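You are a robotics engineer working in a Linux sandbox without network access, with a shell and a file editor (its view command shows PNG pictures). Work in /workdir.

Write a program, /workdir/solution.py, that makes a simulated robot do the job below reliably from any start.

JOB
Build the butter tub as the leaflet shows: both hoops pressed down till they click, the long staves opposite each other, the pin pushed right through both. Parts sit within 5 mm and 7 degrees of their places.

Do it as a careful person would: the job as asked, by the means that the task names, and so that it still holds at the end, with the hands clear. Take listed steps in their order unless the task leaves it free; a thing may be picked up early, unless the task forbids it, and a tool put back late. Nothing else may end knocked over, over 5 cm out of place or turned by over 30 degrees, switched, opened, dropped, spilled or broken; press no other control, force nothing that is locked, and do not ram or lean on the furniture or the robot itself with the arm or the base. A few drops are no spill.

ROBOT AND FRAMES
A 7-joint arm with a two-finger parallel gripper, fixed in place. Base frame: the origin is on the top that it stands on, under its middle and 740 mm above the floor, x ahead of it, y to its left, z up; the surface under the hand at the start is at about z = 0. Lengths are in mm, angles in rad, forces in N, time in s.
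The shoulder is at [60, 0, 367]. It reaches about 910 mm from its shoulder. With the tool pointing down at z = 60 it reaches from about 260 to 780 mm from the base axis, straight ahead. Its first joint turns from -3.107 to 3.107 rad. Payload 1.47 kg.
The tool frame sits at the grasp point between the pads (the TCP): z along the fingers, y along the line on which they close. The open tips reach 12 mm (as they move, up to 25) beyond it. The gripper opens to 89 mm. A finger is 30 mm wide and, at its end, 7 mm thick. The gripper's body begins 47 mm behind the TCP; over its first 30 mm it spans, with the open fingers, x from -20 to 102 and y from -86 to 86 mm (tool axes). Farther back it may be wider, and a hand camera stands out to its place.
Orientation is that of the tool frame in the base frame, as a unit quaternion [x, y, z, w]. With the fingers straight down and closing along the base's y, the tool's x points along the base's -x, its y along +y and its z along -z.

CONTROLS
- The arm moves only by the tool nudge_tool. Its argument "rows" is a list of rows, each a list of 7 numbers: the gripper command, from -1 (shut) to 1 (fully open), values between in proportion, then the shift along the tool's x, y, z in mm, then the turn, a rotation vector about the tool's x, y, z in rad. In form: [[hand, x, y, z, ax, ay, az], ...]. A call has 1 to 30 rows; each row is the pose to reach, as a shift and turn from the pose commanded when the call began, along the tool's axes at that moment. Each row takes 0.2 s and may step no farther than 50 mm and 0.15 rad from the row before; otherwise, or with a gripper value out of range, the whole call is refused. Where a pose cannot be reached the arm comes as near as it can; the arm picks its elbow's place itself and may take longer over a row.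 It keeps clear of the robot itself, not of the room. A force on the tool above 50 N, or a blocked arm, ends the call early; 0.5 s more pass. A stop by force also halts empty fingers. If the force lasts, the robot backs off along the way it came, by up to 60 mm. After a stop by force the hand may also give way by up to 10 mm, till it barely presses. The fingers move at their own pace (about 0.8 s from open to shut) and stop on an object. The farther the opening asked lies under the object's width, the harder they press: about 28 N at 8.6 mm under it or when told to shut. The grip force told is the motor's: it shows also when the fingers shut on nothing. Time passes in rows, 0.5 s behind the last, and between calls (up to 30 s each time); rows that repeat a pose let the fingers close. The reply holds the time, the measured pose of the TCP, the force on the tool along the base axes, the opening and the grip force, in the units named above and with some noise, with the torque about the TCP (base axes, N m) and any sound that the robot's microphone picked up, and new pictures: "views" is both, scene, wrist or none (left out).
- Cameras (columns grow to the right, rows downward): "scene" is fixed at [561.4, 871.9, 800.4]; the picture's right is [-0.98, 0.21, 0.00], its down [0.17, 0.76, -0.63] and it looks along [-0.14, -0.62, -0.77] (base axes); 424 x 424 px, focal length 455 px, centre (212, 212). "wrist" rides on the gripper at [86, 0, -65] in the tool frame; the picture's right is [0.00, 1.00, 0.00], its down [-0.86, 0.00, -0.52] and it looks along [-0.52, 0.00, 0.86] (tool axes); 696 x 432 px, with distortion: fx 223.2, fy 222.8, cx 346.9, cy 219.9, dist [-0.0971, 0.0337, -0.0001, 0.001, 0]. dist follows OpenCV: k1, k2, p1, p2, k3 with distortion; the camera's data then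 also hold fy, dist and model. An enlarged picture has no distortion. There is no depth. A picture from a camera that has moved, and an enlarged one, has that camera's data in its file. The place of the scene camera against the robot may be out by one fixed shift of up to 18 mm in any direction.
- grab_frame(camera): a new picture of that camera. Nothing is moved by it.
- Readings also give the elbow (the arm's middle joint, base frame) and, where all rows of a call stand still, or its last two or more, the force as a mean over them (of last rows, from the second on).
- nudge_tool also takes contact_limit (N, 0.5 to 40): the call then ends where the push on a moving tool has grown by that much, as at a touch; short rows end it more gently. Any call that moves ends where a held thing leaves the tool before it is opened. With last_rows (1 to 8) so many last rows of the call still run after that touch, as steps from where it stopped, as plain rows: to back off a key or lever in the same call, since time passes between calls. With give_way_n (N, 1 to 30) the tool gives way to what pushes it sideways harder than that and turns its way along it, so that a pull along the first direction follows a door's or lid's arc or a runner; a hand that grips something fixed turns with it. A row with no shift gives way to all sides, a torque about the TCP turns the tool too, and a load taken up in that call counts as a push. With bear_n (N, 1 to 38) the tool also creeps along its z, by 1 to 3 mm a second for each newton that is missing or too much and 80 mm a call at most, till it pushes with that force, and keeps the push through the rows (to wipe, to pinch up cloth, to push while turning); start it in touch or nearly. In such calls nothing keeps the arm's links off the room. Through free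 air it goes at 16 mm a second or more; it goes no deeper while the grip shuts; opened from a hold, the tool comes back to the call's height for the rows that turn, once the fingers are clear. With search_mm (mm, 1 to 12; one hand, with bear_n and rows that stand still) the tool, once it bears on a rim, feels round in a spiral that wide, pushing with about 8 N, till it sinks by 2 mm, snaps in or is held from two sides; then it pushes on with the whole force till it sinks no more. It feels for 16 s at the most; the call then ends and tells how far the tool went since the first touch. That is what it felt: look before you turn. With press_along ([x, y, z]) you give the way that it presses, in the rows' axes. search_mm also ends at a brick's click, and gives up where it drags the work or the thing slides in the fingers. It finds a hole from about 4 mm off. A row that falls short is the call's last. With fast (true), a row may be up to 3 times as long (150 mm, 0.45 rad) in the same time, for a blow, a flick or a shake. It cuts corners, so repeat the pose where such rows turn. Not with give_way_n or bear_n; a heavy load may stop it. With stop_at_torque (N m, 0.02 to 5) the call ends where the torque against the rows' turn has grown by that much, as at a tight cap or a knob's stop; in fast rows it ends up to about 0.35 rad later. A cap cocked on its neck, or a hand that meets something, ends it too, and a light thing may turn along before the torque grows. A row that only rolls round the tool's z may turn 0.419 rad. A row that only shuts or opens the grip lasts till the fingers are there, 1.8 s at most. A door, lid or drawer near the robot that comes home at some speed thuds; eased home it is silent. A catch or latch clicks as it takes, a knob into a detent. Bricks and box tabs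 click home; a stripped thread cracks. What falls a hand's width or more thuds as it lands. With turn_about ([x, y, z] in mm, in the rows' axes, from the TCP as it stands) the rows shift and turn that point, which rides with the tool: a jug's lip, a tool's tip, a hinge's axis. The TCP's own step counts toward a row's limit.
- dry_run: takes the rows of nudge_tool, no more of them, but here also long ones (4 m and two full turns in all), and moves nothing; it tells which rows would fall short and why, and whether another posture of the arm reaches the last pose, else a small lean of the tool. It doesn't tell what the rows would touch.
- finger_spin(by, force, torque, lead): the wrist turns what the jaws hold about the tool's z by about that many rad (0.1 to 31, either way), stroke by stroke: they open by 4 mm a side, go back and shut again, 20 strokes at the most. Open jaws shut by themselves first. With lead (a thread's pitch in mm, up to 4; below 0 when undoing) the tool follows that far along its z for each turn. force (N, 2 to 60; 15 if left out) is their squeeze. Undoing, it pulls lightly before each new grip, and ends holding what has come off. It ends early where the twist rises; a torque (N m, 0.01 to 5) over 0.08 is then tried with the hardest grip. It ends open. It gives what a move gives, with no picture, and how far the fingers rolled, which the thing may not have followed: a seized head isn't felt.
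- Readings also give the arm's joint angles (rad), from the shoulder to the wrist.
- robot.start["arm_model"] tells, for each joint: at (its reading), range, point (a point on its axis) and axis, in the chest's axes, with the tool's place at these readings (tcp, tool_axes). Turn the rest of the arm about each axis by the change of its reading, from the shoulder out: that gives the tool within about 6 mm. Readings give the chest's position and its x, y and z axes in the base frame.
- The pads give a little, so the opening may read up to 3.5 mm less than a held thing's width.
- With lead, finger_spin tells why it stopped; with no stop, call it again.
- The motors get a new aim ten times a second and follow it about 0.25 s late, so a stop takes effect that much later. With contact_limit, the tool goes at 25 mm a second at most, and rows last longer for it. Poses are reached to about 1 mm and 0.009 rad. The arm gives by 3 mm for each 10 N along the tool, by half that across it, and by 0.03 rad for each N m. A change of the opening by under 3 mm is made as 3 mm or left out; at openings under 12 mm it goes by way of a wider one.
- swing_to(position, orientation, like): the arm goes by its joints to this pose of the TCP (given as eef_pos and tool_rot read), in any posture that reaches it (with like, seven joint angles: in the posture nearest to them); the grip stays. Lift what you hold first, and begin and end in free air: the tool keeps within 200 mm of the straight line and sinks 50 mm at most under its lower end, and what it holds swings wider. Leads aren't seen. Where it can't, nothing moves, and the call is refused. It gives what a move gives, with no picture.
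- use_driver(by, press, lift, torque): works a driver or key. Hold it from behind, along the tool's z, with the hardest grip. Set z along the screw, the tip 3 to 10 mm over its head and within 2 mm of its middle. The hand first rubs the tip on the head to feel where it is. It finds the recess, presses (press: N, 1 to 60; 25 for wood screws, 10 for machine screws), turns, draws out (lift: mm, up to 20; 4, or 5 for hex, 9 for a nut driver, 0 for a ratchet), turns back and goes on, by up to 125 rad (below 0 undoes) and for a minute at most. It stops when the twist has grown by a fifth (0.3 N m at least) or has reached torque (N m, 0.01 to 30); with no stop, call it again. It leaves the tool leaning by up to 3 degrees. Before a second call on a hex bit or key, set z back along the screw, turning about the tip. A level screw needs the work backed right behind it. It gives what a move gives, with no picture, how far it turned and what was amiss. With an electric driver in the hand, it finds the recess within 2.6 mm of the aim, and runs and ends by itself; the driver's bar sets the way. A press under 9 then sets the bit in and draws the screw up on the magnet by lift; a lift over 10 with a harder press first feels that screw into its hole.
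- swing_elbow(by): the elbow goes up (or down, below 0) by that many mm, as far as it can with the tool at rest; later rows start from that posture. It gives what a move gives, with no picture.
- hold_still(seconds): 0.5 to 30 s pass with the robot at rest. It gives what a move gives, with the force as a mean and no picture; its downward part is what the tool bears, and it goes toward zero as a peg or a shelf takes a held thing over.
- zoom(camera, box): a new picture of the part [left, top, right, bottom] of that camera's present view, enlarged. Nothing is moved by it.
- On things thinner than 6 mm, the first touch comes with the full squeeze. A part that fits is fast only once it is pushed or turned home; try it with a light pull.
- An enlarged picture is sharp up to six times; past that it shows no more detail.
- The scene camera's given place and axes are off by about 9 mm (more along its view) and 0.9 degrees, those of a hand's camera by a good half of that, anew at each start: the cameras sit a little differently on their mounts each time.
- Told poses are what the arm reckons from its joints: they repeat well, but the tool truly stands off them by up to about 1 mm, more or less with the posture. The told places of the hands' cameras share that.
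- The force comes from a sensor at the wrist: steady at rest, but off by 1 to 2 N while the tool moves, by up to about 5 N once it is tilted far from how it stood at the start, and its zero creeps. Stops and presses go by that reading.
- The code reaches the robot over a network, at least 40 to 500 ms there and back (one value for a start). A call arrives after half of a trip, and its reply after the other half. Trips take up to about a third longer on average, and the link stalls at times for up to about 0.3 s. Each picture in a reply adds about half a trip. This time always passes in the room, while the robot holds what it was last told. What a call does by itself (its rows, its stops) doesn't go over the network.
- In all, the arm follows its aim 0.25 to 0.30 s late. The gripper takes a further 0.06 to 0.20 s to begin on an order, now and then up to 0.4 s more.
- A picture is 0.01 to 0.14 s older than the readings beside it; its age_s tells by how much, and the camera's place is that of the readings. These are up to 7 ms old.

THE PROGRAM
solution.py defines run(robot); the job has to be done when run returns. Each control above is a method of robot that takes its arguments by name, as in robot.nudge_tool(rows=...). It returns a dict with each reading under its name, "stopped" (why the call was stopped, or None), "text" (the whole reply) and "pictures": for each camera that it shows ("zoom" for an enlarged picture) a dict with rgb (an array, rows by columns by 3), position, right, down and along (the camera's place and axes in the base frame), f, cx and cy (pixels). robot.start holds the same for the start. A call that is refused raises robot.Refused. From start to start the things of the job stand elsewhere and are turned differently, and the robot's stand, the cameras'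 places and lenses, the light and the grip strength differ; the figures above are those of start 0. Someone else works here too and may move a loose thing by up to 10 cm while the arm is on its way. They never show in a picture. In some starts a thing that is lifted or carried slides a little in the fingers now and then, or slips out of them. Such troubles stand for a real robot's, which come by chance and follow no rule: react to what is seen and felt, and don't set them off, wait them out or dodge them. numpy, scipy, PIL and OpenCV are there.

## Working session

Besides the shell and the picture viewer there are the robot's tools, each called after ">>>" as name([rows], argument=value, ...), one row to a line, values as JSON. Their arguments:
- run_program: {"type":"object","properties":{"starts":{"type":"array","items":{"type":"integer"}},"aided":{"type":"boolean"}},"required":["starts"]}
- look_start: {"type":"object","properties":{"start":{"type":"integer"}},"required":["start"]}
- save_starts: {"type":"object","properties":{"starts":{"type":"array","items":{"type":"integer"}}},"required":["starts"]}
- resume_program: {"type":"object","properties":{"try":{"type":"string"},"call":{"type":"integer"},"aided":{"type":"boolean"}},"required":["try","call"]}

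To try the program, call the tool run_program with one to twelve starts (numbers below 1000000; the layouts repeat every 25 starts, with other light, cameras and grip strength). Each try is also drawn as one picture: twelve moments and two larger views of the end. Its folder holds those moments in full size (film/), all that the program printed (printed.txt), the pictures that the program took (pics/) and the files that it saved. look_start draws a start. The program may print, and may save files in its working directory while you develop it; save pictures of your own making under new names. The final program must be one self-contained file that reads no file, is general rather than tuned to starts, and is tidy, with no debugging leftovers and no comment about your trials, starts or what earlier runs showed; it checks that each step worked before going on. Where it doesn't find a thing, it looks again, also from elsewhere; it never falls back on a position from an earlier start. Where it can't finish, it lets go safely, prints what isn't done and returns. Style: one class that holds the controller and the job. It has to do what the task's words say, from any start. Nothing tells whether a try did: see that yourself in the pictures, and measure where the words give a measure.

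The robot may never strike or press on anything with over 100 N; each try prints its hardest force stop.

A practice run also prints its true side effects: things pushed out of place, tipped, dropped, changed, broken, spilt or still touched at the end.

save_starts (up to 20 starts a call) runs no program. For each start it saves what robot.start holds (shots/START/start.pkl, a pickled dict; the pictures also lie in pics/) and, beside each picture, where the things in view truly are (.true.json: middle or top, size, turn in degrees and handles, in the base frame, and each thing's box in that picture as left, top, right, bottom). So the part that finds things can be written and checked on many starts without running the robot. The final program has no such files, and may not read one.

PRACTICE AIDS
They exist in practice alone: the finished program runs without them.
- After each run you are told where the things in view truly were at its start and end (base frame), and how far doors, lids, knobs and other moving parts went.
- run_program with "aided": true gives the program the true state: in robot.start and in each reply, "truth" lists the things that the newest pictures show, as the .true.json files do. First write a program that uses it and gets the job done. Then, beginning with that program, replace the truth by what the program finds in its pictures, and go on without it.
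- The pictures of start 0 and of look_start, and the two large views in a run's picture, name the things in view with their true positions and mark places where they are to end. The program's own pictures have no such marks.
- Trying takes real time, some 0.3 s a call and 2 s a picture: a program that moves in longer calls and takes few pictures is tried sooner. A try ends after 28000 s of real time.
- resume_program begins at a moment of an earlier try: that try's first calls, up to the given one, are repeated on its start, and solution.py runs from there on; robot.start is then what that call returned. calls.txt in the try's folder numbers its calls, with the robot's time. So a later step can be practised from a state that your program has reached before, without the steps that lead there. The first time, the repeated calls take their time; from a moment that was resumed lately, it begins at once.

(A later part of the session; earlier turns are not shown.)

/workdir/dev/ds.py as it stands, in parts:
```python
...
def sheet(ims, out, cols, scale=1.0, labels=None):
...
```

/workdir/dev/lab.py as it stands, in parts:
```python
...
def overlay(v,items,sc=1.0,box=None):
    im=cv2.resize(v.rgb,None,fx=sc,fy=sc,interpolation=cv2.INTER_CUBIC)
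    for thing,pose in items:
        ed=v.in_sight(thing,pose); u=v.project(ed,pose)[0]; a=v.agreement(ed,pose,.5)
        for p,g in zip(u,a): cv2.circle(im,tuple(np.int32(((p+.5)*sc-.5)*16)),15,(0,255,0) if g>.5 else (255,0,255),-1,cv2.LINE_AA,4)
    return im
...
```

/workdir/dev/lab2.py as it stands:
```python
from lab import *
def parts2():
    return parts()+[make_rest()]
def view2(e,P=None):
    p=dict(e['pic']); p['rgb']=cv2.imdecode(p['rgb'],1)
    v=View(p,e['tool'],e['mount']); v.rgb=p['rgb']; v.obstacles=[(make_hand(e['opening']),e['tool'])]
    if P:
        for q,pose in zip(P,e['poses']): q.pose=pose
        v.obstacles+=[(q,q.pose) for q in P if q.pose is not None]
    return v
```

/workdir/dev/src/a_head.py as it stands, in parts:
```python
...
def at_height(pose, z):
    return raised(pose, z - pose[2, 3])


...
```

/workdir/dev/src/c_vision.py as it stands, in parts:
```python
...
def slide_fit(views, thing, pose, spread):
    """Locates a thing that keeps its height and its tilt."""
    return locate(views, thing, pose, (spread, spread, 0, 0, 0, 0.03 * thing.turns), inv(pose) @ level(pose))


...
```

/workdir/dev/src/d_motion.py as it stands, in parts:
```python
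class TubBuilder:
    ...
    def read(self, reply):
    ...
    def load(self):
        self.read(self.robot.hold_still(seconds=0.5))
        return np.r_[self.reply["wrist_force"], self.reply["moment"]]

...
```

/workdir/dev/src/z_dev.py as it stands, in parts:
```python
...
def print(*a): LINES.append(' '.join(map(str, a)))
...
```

```bash
cd /workdir; grep -n -B12 -A8 -m1 "out of reach" runs/058_start423/log.txt | cut -c1-230; grep -n -A32 "EVENT slide short stave \[-1.7" runs/058_start423/log.txt | cut -c1-230 | tail -24;  ls -l --time-style=full-iso runs/058_start42*/calls.txt runs/058_start408/calls.txt runs/058_start41*/calls.txt | awk '{print $7,$9}'; cd dev; cat > t25.py <<'E'
from lab2 import *
d=load('058_start422'); L=d['log']
sheet([view2(L[i]).rgb for i in (40,41,42,43,44,45)],'/tmp/a.png',3,.6,[40,41,42,43,44,45])
E
python t25.py
```

```text
140-  [96 t686] track short stave d [-0.   0.2  0. ] [0. 0. 0.] 0.81 err [ 0.7  0.7 -0. ] tilt 0/0
141-  [97 t696] hold short stave d [-0.4 -0.3 -0.2] [ 0.   0.6 -0.2] 0.67 0.67 0.7 err [-0.2  0.4  0.3] tilt 1/1
142-  [98 t712] hold short stave d [-0.5 -0.2 -0.1] [-0.   0.3 -0. ] 0.79 0.79 0.79 err [ 0.2 -0.5 -0.7] tilt 0/0
143-  [99 t719] tub [0.6 0.2] 0.54
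144-  [100 t719] hold short stave d [0.1 0.2 0. ] [0.2 0.  0. ] 0.66 0.66 0.67 err [ 0.2  0.5 -0.1] tilt 0/0
145-  [100 t728] stave proud -0.12 [0.9, 0.5, 0.9]
146-  [101 t731] inspect short stave d [-0.6 -0.1 -0.2] [ 0.3 -0.3 -0.8] 0.73 err [ 0.9  0.4 -0.2] tilt 0/0
147-  [101 t731] choose 22.93 -1
148-  [102 t742] stand share 0.78
149-  [102 t742] track short stave d [-0.1  0.1  0. ] [0.  0.  0.2] 0.85 err [ 0.2 -0.8 -0. ] tilt 0/0
150-  [103 t744] stand share 0.8
151-  [103 t744] track short stave d [-0.  -0.1  0. ] [ 0.   0.  -0.2] 0.8 err [ 0.2 -0.5 -0. ] tilt 0/0
152:   !! out of reach, : row 4 (row 4: the arm would meet the robot's body; short by 10.0 mm and 0.0 rad) [162.5 226.5 119.4] [ 2.2  0.4 -1.3  2.6 -2.3 -0.6  1.3] 27.6
153-the fingers did not close on the short stave
154-RECOVER at [-296.7 -107.4  119.4]
155-  [103 t755] choose 12.51 0
156-  wrist 0 [-0.  -0.3  0.   2.3  0.   1.1  1.6]
157-  [106 t788] review short stave d [ 0.1 -0.5 -1.1] [-0.4  0.5  0.3] 0.69 err [-0.2 -0.2 -1.1] tilt 1/0
158-  [106 t788] choose 18.07 0
159-  [109 t810] review long stave d [ 0.2  0.1 -1.2] [0.5 0.2 0.7] 0.74 err [ 0.1 -0.4 -0.3] tilt 0/0
160-  [109 t810] review long stave d [-0.7  2.4 -0.4] [-0.2  0.2  0. ] 0.76 err [-0.3  0.  -0.5] tilt 0/0
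203-  [127 t1001] stand share 0.75
204-  [127 t1001] track short stave d [-0. -0.  0.] [-0.   0.  -0.1] 0.82 err [ 0.9 -0.3 -0.4] tilt 0/0
205-   !! out of reach, : row 4 (row 4: the arm would meet the robot's body; short by 11.0 mm and 0.0 rad) [161.6 227.  120.6] [ 2.2  0.4 -1.3  2.6 -2.3 -0.6  1.4] 27.6
206-the fingers did not close on the short stave
207-RECOVER at [-296.8 -108.5  120.4]
208-  [127 t1014] choose 12.54 0
209-  wrist 0 [-0.  -0.3  0.   2.3  0.   1.1  1.6]
210-  [130 t1046] review short stave d [-0.1  0.2 -0.4] [-0.1  0.1  0.2] 0.69 err [-0.1  0.4 -0.8] tilt 0/0
211-  [130 t1046] choose 17.34 0
212-  [133 t1060] review long stave d [0.2 0.5 0.3] [ 0.1 -0.1 -0.1] 0.74 err [ 0.2 -0.2 -0.4] tilt 0/0
213-  [133 t1060] review long stave d [-0.3 -0.7  0.4] [-0.2  0.  -0.2] 0.75 err [-0.1 -0.1 -0.4] tilt 0/0
214-  [133 t1060] review short stave d [ 1.2 -0.1  0.7] [-0.8 -0.5  1.7] 0.63 err [-0.4  0.1  0.1] tilt 1/0
215-  [133 t1060] review short stave d [ 1.1  2.8 -0.9] [ 1.8 -0.8 -0.3] 0.66 err [-0.8  0.5 -0.7] tilt 1/0
216-  [133 t1060] review short stave d [ 0.7 -0.6  0.5] [-0.1 -0.5  0. ] 0.61 err [ 0.3 -0.1 -0.7] tilt 1/0
217-  [133 t1060] review short stave d [-0.6 -0.4  0.7] [-0.1  0.1  0.3] 0.74 err [-0.6 -0.6  0.3] tilt 0/0
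218-  [133 t1060] review short stave d [-0.6  0.1 -0.1] [0.5 0.  0.4] 0.75 err [-0.   0.8  0.8] tilt 1/0
219-  [133 t1060] choose 35.8 -1
220-  wrist -1 [ 1.   0.5 -1.4  1.8 -2.6 -1.3 -2.1]
221-   !! out of reach, : row 18 (row 18: the arm would meet the robot's body; short by 8.0 mm and 0.07 rad) [232.6 207.  278.5] [ 2.1  1.3 -2.   2.5 -2.1 -1.7  0. ] 27.2
222-   !! out of reach, : row 1 (row 1: the arm would meet the robot's body; short by 8.0 mm and 0.07 rad) [232.6 206.9 278.3] [ 2.1  1.3 -2.   2.5 -2.1 -1.7  0. ] 27.2
223-   !! out of reach, : row 1 (row 1: the arm would meet the robot's body; short by 8.0 mm and 0.07 rad) [232.6 206.9 278.2] [ 2.1  1.3 -2.   2.5 -2.1 -1.7  0. ] 27.2
224-the arm did not get where it should
225-RECOVER at [-277.   -37.3  278.2]
226-   !! out of reach, : row 1 (row 1: the arm would meet the robot's body; short by 24.0 mm and 0.0 rad) [232.8 206.8 279.3] [ 2.1  1.3 -2.   2.5 -2.1 -1.7  0. ] 27.2
00:00:00.000000000 runs/058_start408/calls.txt
00:00:00.000000000 runs/058_start415/calls.txt
00:00:00.000000000 runs/058_start417/calls.txt
00:00:00.000000000 runs/058_start418/calls.txt
00:00:00.000000000 runs/058_start419/calls.txt
00:00:00.000000000 runs/058_start420/calls.txt
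00:00:00.000000000 runs/058_start421/calls.txt
00:00:00.000000000 runs/058_start422/calls.txt
00:00:00.000000000 runs/058_start423/calls.txt
00:00:00.000000000 runs/058_start424/calls.txt
```

View /tmp/a.png

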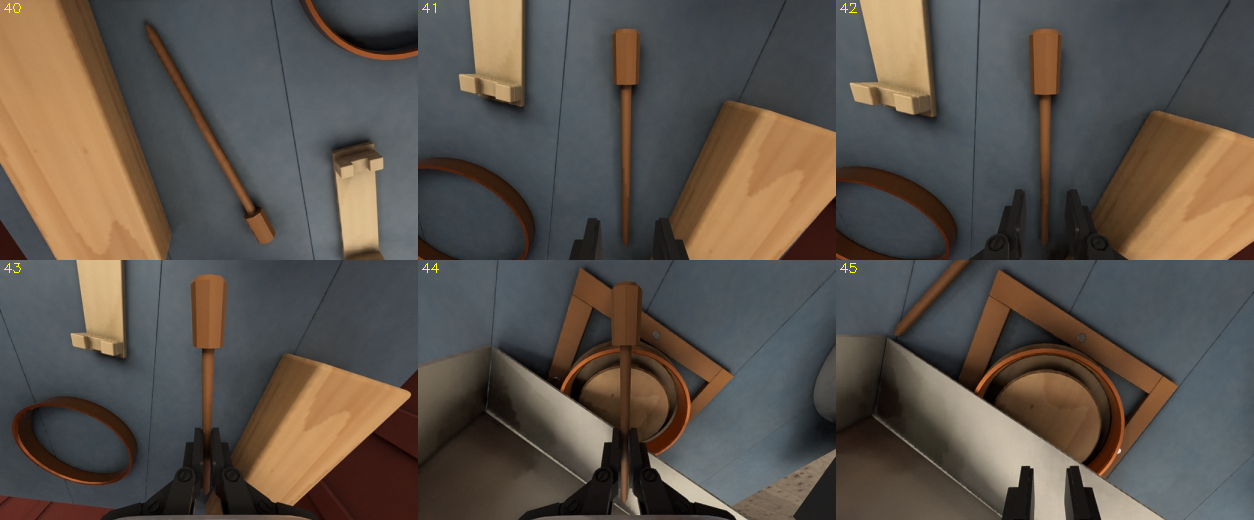

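```bash
cd /workdir; f=runs/058_start419/log.txt; grep -v "review\|press " $f | sed -n '1,62p' | cut -c1-180; echo ...; grep -v "review\|press " $f | sed -n '/t1203/,$p' | cut -c1-180 | head -60
```

```text
  [0 t6] frame merit 0.7
  wrist 0 [-0.7 -0.3  0.   2.3  0.   1.1  1.6]
  [8 t38] mount [-2.   5.1  2.5] [-7.6  1.1 -2.8]
  [8 t38] guess stand 0.38
  [8 t38] choose 2.32 0
  [9 t48] search stave stand 0.46
  [9 t48] choose 0.91 0
  [12 t58] confirm stave stand [0.25, 0.68]
  [12 t58] guess tub lid 0.47
  [12 t58] choose 1.59 0
  [13 t68] search tub lid 0.71
  [13 t68] choose 0.29 0
  [16 t76] confirm tub lid [0.74]
  [16 t76] guess locking pin 0.49
  [16 t76] choose 2.62 0
  [17 t96] search locking pin 0.55
  [17 t96] choose 0.59 0
  [20 t105] confirm locking pin [0.73, 0.29]
  [20 t105] guess pin rest 0.62
  [20 t105] choose 2.11 0
  [21 t117] search pin rest 0.62
  [21 t117] choose 0.76 0
  [24 t126] confirm pin rest [0.79]
  [24 t126] guess narrow hoop 0.74
  [24 t126] choose 1.6 0
  [25 t138] search narrow hoop 0.7
  [25 t138] choose 0.3 0
  [28 t147] confirm narrow hoop [0.75]
  [28 t147] guess wide hoop 0.66
  [28 t147] choose 1.04 0
  [29 t152] search wide hoop 0.68
  [29 t152] choose 0.22 0
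  [32 t169] confirm wide hoop [0.76]
  [33 t169] still wide hoop d [-0.3  0.3  0. ] [0. 0. 0.] 0.75 err [-0.2 -2.2  0. ] tilt 0/0
  [33 t169] choose 0.47 0
  [34 t184] track wide hoop d [-0.4 -0.3  0. ] [ 0.  0. -0.] 0.63 err [ 1.6 -1.1 -0. ] tilt 0/0
  [35 t186] track wide hoop d [-0.5 -0.8  0. ] [ 0.  0. -0.] 0.64 err [ 1.1 -1.9 -0. ] tilt 0/0
  [36 t199] hold wide hoop d [ 0.1 -0.8  1.1] [0.2 0.2 0.3] 0.79 0.79 0.81 err [ 0.4 -0.9  1. ] tilt 0/0
  [37 t206] hold wide hoop d [ 0.2 -0.1  0.4] [-0.2 -0.1 -0. ] 0.85 0.85 0.85 err [ 1.5 -1.8  1.2] tilt 0/1
  [38 t206] tub [ 0.9 -0.6] 0.64
  [38 t215] hoop proud 0.62
  [39 t218] inspect wide hoop d [-0.   0.8  0.9] [ 0.2 -0.4 -0. ] 0.85 err [ 1.2 -1.   1.3] tilt 0/0
  [39 t218] choose 1.84 0
  [40 t225] still locking pin d [-0.6 -0.5  0. ] [ 0. -0.  0.] 0.72 err [-1.2 -1.9 -0.7] tilt 2/2
  [40 t225] choose 40.45 0
  [41 t239] track locking pin d [ 0.4  0.6 -0. ] [-0.  0. -0.] 0.68 err [-0.8 -1.3 -0.7] tilt 2/2
  [42 t242] track locking pin d [ 1.4  1.  -0. ] [ 0.  -0.   0.1] 0.75 err [ 0.7 -0.3 -0.7] tilt 2/2
the fingers met something on the way to the locking pin
RECOVER at [276.7 163.7  40.1]
  [42 t254] choose 1.02 0
  [45 t270] choose 4.64 0
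  [46 t283] still wide hoop d [ 0.5  0.2 -0. ] [-0.  0. -0.] 0.83 err [ 1.6 -0.8  1.3] tilt 0/0
  [46 t283] choose 4.21 0
  [47 t294] still locking pin d [-1.7 -2.   0. ] [-0.   0.  -0.1] 0.74 err [-1.1 -2.3 -0.7] tilt 2/2
  [47 t294] choose 40.39 0
  [48 t307] track locking pin d [ 0.3  1.  -0. ] [ 0.  -0.   0.1] 0.66 err [-0.8 -1.3 -0.7] tilt 2/2
  [49 t309] track locking pin d [ 1.5  0.1 -0. ] [ 0. -0.  0.] 0.66 err [ 0.8 -1.2 -0.7] tilt 2/2
the fingers met something on the way to the locking pin
RECOVER at [277.  164.6  40.1]
  [49 t321] choose 1.02 0
  [52 t337] choose 4.61 0
  [53 t352] still wide hoop d [ 0.1  0.2 -0. ] [-0.  0. -0.] 0.81 err [ 1.8 -0.6  1.3] tilt 0/0
...
  [148 t1203] hold locking pin d [-0.1  0.1 -0.3] [ 0.  -0.2  0.2] 0.69 0.69 0.75 err [2.6 0.8 7.3] tilt 0/23 BAD
  [149 t1203] track pin rest d [2.5 1.4 0. ] [0.  0.  0.2] 0.64 err [ 0.9 -0.9  0. ] tilt 0/0
  [150 t1214] inspect locking pin d [0.2 0.6 0. ] [0.  0.  0.8] 0.76 err [2.3 0.5 0.2] tilt 0/23
  [150 t1214] choose 1.75 0
  [151 t1224] still tub lid d [-0.4 -0.6  0. ] [0. 0. 0.] 0.71 err [-1.5 -0.1 -0. ] tilt 0/0
  [151 t1224] choose 21.4 1
  wrist 1 [-1.   0.5  1.4  1.8  2.6 -1.3 -1. ]
  [152 t1244] track tub lid d [2.5 1.8 0. ] [0. 0. 0.] 0.6 err [1.  1.7 0. ] tilt 0/0
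  [153 t1247] track tub lid d [0.1 0.3 0. ] [0.  0.  0.3] 0.59 err [ 1.1  2.  -0. ] tilt 0/0
  [154 t1256] hold tub lid d [-0.3  0.3  2.2] [ 0.  -0.1  0.3] 0.78 0.78 0.81 err [0.8 2.  2. ] tilt 0/0
  [155 t1266] hold tub lid d [-0.2 -0.3 -9.7] [-0.3  0.4  0.1] 0.7 0.31 0.7 err [0.2 2.1 2.5] tilt 1/0 BAD
EVENT slide tub lid [0.  0.  9.7] -0.0
  [156 t1266] tub [-0.9  0.4] 0.31
  [156 t1272] lid proud 4.67
the lid caught on the way down
RECOVER at [ -0.   -1.1 167. ]
  [157 t1275] hold tub lid d [-0.2 -0.1  0. ] [-0.1  0.1  0.1] 0.7 0.7 0.71 err [0.8 1.5 3.1] tilt 1/1 BAD
  [157 t1275] spot [240. -20.] 0.67 453.78
  [158 t1283] hold tub lid d [ 0.1 -0.   0.1] [-0.2 -0.   0. ] 0.74 0.74 0.75 err [-0.5  2.   2.7] tilt 0/0 BAD
  [159 t1294] still tub lid d [ 0.5 -1.   0. ] [0.  0.  0.3] 0.77 err [-1.  2. -0.] tilt 0/0
  [159 t1294] choose 10.42 1
  [160 t1299] track tub lid d [-0.4  0.1  0. ] [0. 0. 0.] 0.67 err [-1.4  2.1 -0. ] tilt 0/0
  [161 t1301] track tub lid d [0.7 0.1 0. ] [ 0.   0.  -0.2] 0.59 err [-0.7  2.2 -0. ] tilt 0/0
  [162 t1310] hold tub lid d [-0.5  0.3  2.2] [-0.2  0.2  0.2] 0.73 0.73 0.75 err [-1.3  2.4  2.2] tilt 0/0 BAD
   !! heard: thud [ 253.6 -410.7  235.9] [-1.7  0.7  0.8  1.6  2.6 -1.1  0.4] 0.0
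   !! stopped in row 4: the held thing left the tool [ 253.6 -410.7  235.9] [-1.7  0.7  0.8  1.6  2.6 -1.1  0.4] 0.0
the tub lid slipped out
RECOVER at [239.7 -18.8 235.9]
  [162 t1319] choose 13.68 0
  wrist 0 [-0.  -0.3  0.   2.3  0.   1.1  1.6]
  [165 t1347] hunt tub lid 0.79
  [165 t1347] choose 0.29 0
  [168 t1360] closer tub lid 0.83
  [168 t1360] fallen tub lid d [242.3 -18.3   0. ] [  0.    0.  -65.5] 0.83 err [ 0.   2.5 -0. ] tilt 0/0
  [169 t1360] still tub lid d [0.1 0.2 0. ] [ 0.   0.  -0.1] 0.72 err [ 0.1  2.8 -0. ] tilt 0/0
  [169 t1360] choose 20.61 -1
  wrist -1 [ 1.   0.5 -1.4  1.8 -2.6 -1.3 -2.1]
  [170 t1391] track tub lid d [-1.7 -2.9  0. ] [0.  0.  0.4] 0.62 err [-1.6 -0.1 -0. ] tilt 0/0
  [171 t1394] track tub lid d [ 0.2 -0.2  0. ] [0.  0.  0.5] 0.56 err [-1.3 -0.3 -0. ] tilt 0/0
  [172 t1404] hold tub lid d [ 0.3 -0.4  2.4] [0.3 0.  0.1] 0.74 0.74 0.77 err [-1.  -1.9  2.5] tilt 0/0 BAD
   !! heard: thud [ 253.8 -410.3  233.8] [-0.3  1.  -1.4  1.7 -2.1 -1.4 -0.8] 0.0
   !! stopped in row 4: the held thing left the tool [ 253.8 -410.3  233.8] [-0.3  1.  -1.4  1.7 -2.1 -1.4 -0.8] 0.0
the tub lid slipped out
RECOVER at [239.3 -18.6 233.8]
  [172 t1413] choose 12.69 -1
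  [175 t1424] hunt tub lid 0.8
  [175 t1424] choose 12.99 0
  wrist 0 [-0.  -0.3  0.   2.3  0.   1.1  1.6]
  [178 t1458] closer tub lid 0.82
  [178 t1458] fallen tub lid d [238.6 -21.5   0. ] [  0.   0. 114.] 0.82 err [ 0.1 -1.8  0. ] tilt 0/0
  [179 t1458] still tub lid d [0.3 0.4 0. ] [0.  0.  0.1] 0.75 err [ 0.4 -1.4  0. ] tilt 0/0
  [179 t1458] choose 20.62 -1
  wrist -1 [ 1.   0.5 -1.4  1.8 -2.6 -1.3 -2.1]
  [180 t1486] track tub lid d [1.3 2.3 0. ] [0.  0.  0.4] 0.57 err [1.7 1.  0. ] tilt 0/0
  [181 t1488] track tub lid d [0.2 0.2 0. ] [0.  0.  0.6] 0.52 err [1.9 1.1 0. ] tilt 0/0
  [182 t1498] hold tub lid d [-0.3  0.4  2.4] [-0.2 -0.1  0.3] 0.72 0.72 0.76 err [0.8 1.9 2.4] tilt 0/0 BAD
  [183 t1506] hold tub lid d [-0.   0.1  0.4] [ 0.1 -0.1  0.1] 0.74 0.74 0.75 err [-1.9  1.2  2.8] tilt 0/0 BAD
  [184 t1506] tub [-1.2 -0.2] 0.39
  [184 t1512] lid proud 2.84
  [185 t1515] inspect tub lid d [-0.4  0.6  2.6] [-0.1  0.1  0.1] 0.8 err [-1.4  1.5  2.6] tilt 0/0 BAD
```

```bash
cd /workdir; cat > dev/t26.py <<'E'
import re,glob,sys,numpy as np
np.set_printoptions(precision=1,suppress=True,linewidth=170)
for d in sorted(sum([glob.glob(f'/workdir/runs/{r}_start*') for r in sys.argv[1:]],[])):
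    try: T=open(d+'/log.txt').read()
    except: continue
    out=d[-12:]+' '+(re.findall(r'mount (\[.*?\])',T) or [''])[0].ljust(17)
    for k in ('hold wide hoop','hold short stave','inspect short stave','hold narrow hoop','hold tub lid','inspect tub lid'):
        v=[list(map(float,m.split())) for m in re.findall(k+r' d .*?err \[(.*?)\]',T)]
        out+=f' {k[0]}{k.split()[1][:2]} {np.median(v,0)[2]:4.1f}' if v else ' '*9
    v=[list(map(float,m.split())) for m in re.findall(r'hold short stave d .*?err \[(.*?)\]',T)]
    p=[float(x) for x in re.findall(r'stave proud (\S+)',T)]
    print(out,' xy',np.median(np.abs(v),0)[:2] if v else '', 'proud',np.median(p).round(1) if p else '', re.findall(r'lid proud (\S+)',T))
E
python dev/t26.py 052 058
```

```text
052_start100 [ 4.9 -0.7 -3. ]  hwi  0.4 hsh -0.1 ish  0.6 hna  0.2 htu  1.1 itu  0.8  xy [0.3 0.3] proud -0.1 ['1.26']
052_start102 [-1.7 -2.4  3.7]  hwi -2.0 hsh -0.5 ish -0.2 hna  0.2 htu  0.9 itu  0.7  xy [0.5 0.3] proud -0.5 ['1.24']
052_start105 [-7.9 -0.1 -2.3]  hwi  0.3                                               xy  proud  []
052_start106 [ 2.9 -1.   1. ]  hwi  0.1 hsh -0.3 ish -0.8 hna  0.3 htu  1.1 itu  1.1  xy [0.3 0.3] proud -0.2 ['1.51']
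052_start107 [ 2.8 -1.6 -3.4]  hwi  0.3 hsh  0.1 ish -0.2                             xy [0.5 0.5] proud -0.1 []
052_start108 [-4.8 -2.8 -4.4]                                                         xy  proud  []
052_start110 [-6.5  0.3 -2.7]  hwi -0.3 hsh  0.0 ish -0.1                             xy [0.6 0.2] proud 0.0 []
052_start111 [-1.  -4.  -0.9]  hwi -0.3 hsh -0.3 ish  0.3 hna  0.0 htu  1.1 itu  1.7  xy [0.3 0.3] proud -0.3 ['1.35']
052_start112 [-6.6 -3.5  0.4]  hwi  0.7 hsh -0.1 ish  0.3 hna  0.6 htu  1.4 itu  0.7  xy [0.4 0.3] proud 0.2 ['1.64']
052_start113 [-0.1 -3.  -4.5]  hwi  0.6 hsh -0.2 ish -0.2                             xy [0.4 0.4] proud -0.2 []
052_start114 [ 0.8 -4.5  0.5]  hwi -0.2 hsh -0.6 ish  0.5 hna -0.6 htu  1.0 itu  0.8  xy [0.5 0.4] proud -0.3 ['1.24']
052_start115 [-1.   3.3  7.1]  hwi -0.6                                               xy  proud -0.3 []
058_start408 [-4.3 -1.  -4.6]  hwi  0.0 hsh -0.3 ish -0.1 hna  0.2 htu  0.9 itu  1.1  xy [0.6 0.5] proud -0.2 ['1.8']
058_start415 [ 2.8 -0.5 -8.1]  hwi -0.3 hsh -0.8 ish  0.2 hna  0.2 htu  0.3 itu  0.0  xy [0.8 0.7] proud -0.7 ['1.01']
058_start417 [-0.7 -1.1 10.2]  hwi -0.6 hsh -0.6 ish -0.6 hna -0.3 htu  1.2 itu  0.4  xy [0.4 1. ] proud -0.7 ['0.79']
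058_start418 [1.  0.1 5.1]     hwi  0.5 hsh -0.3 ish -0.6 hna  0.1 htu  1.0 itu  0.7  xy [0.6 0.7] proud -0.4 ['1.24']
058_start419 [-2.   5.1  2.5]  hwi  1.1 hsh  0.8 ish  0.8 hna  1.1 htu  2.5 itu  2.6  xy [0.9 1.4] proud 1.1 ['4.67', '2.84']
058_start420 [ 4.8 -4.5  1.5]  hwi -0.2 hsh  0.3 ish  0.3 hna  0.1 htu  1.7 itu  1.4  xy [0.6 0.4] proud 0.3 ['2.38']
058_start421 [-6.  -3.4  1. ]  hwi  0.3                                               xy  proud  []
058_start422 [-2.3  1.3 -9.6]  hwi  0.1                                               xy  proud  []
058_start423 [0.6 0.1 0. ]     hwi -0.2 hsh -0.5 ish -0.2                             xy [0.2 0.4] proud -0.4 []
```

```bash
cd /workdir/dev; export OMP_NUM_THREADS=1 OPENBLAS_NUM_THREADS=1; grep -v "review\|press " ../runs/058_start419/log.txt | sed -n '63,90p' | cut -c1-150; cat > t25.py <<'E'
from lab2 import *
d=load('058_start419'); L=d['log']; P=parts2()
ims=[]
for i in (41,42):
    v=view2(L[i],P); ims.append(overlay(v,[(P[6],P[6].pose),(P[-1],P[-1].pose)]))
print(inv(L[42]['tub'])@P[-1].pose, inv(L[42]['tub'])@L[42]['tool'],L[42]['opening'])
sheet(ims,'/tmp/a.png',2,1)
for r in ('058_start408','058_start418','058_start417','058_start420'):
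    L=load(r)['log']
    for e in L:
        if e['name']=='tub lid' and e['kind']=='track':
            v=view2(e,P); print(r,[round(slide_fit([v],P[5],at_height(P[5].pose,z),2)[1],2) for z in (0,.5,1,1.5,2)])
E
python t25.py
```

```text
  [53 t352] choose 4.15 0
  [54 t363] still locking pin d [-1.6 -1.1  0. ] [-0.  -0.  -0.1] 0.73 err [-0.8 -2.3 -0.7] tilt 2/2
  [54 t363] choose 40.38 0
  [55 t377] track locking pin d [ 0.7  0.5 -0. ] [ 0.  -0.   0.1] 0.66 err [-0.1 -1.8 -0.7] tilt 2/2
  [56 t379] track locking pin d [ 1.3  1.1 -0. ] [-0. -0. -0.] 0.73 err [ 1.2 -0.7 -0.7] tilt 2/2
the fingers met something on the way to the locking pin
RECOVER at [276.3 164.5  40.3]
  [56 t389] choose 1.02 0
  [59 t406] choose 4.61 0
  [60 t423] still wide hoop d [-0.3 -1.   0. ] [ 0.  0. -0.] 0.84 err [ 1.5 -1.6  1.3] tilt 0/0
  [60 t423] choose 4.24 0
  [61 t434] still locking pin d [-1.4 -1.7  0. ] [-0.  -0.  -0.1] 0.73 err [-0.3 -2.4 -0.7] tilt 2/2
  [61 t434] choose 40.37 0
  [62 t448] track locking pin d [-0.   0.3  0. ] [ 0. -0.  0.] 0.68 err [-0.3 -2.1 -0.7] tilt 2/2
  [63 t450] track locking pin d [-0.6 -0.1  0. ] [0.  0.  0.1] 0.7 err [-0.9 -2.2 -0.7] tilt 2/2
  [64 t462] hold locking pin d [1.7 0.4 3.4] [-1.  -1.2  0.5] 0.72 0.49 0.72 err [ 1.2 -0.8  2.3] tilt 3/2
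EVENT slide locking pin [ 1.3 -0.6 -3. ] 1.0
  [65 t472] hold locking pin d [0.  0.2 0. ] [ 0.  -0.  -0.2] 0.65 0.65 0.67 err [2.8 0.7 3.5] tilt 0/1 BAD
  [66 t480] inspect locking pin d [-0.2 -0.6  0. ] [0.  0.  0.1] 0.7 err [ 2.1 -0.7  0.4] tilt 0/0
   !! heard: snap [ 271.9 -171.    71.4] [-1.1  0.1  0.3  2.9 -0.4  0.1  0.7] 0.0
  [67 t505] still locking pin d [0.4 1.  0. ] [0.  0.  0.2] 0.71 err [ 1.6  0.8 -0. ] tilt 0/0
  [67 t505] choose 7.15 0
  [68 t510] track locking pin d [-0.  -0.2  0. ] [ 0.   0.  -0.1] 0.64 err [ 1.6  0.7 -0. ] tilt 0/0
  [69 t512] track locking pin d [0.  0.1 0. ] [ 0.   0.  -0.1] 0.65 err [ 1.6  0.7 -0. ] tilt 0/0
  [70 t521] hold locking pin d [-0.1  0.4  0.3] [0.  0.3 0.2] 0.58 0.58 0.59 err [1.2 0.6 0.3] tilt 0/1
  [71 t527] hold locking pin d [-0.1  0.4  0.2] [0.  0.5 0.1] 0.61 0.61 0.61 err [2.5 2.5 0.6] tilt 0/1 BAD
  [72 t527] track pin rest d [-0.3 -1.2  0. ] [0.  0.  1.7] 0.68 err [-1.6 -2.3 -0. ] tilt 0/0
  [73 t536] inspect locking pin d [ 0.2 -0.2  0. ] [0.  0.  0.4] 0.67 err [0.7 1.3 0.2] tilt 0/0
[[ -1.    -0.     0.   220.57]
 [  0.    -1.     0.   118.83]
 [  0.     0.     1.     0.  ]
 [  0.     0.     0.     1.  ]] [[ -1.    -0.08  -0.03 277.83]
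 [ -0.08   1.    -0.   163.93]
 [  0.03   0.    -1.    46.1 ]
 [  0.     0.     0.     1.  ]] 31.9
058_start408 [np.float64(0.76), np.float64(0.79), np.float64(0.81), np.float64(0.79), np.float64(0.76)]
058_start408 [np.float64(0.67), np.float64(0.73), np.float64(0.78), np.float64(0.79), np.float64(0.78)]
058_start418 [np.float64(0.79), np.float64(0.81), np.float64(0.78), np.float64(0.74), np.float64(0.69)]
058_start418 [np.float64(0.67), np.float64(0.72), np.float64(0.75), np.float64(0.75), np.float64(0.71)]
058_start417 [np.float64(0.73), np.float64(0.76), np.float64(0.78), np.float64(0.75), np.float64(0.7)]
058_start417 [np.float64(0.75), np.float64(0.78), np.float64(0.77), np.float64(0.75), np.float64(0.7)]
058_start417 [np.float64(0.65), np.float64(0.71), np.float64(0.75), np.float64(0.75), np.float64(0.72)]
058_start420 [np.float64(0.72), np.float64(0.74), np.float64(0.76), np.float64(0.73), np.float64(0.69)]
058_start420 [np.float64(0.69), np.float64(0.74), np.float64(0.79), np.float64(0.8), np.float64(0.8)]
058_start420 [np.float64(0.62), np.float64(0.67), np.float64(0.73), np.float64(0.75), np.float64(0.75)]
```

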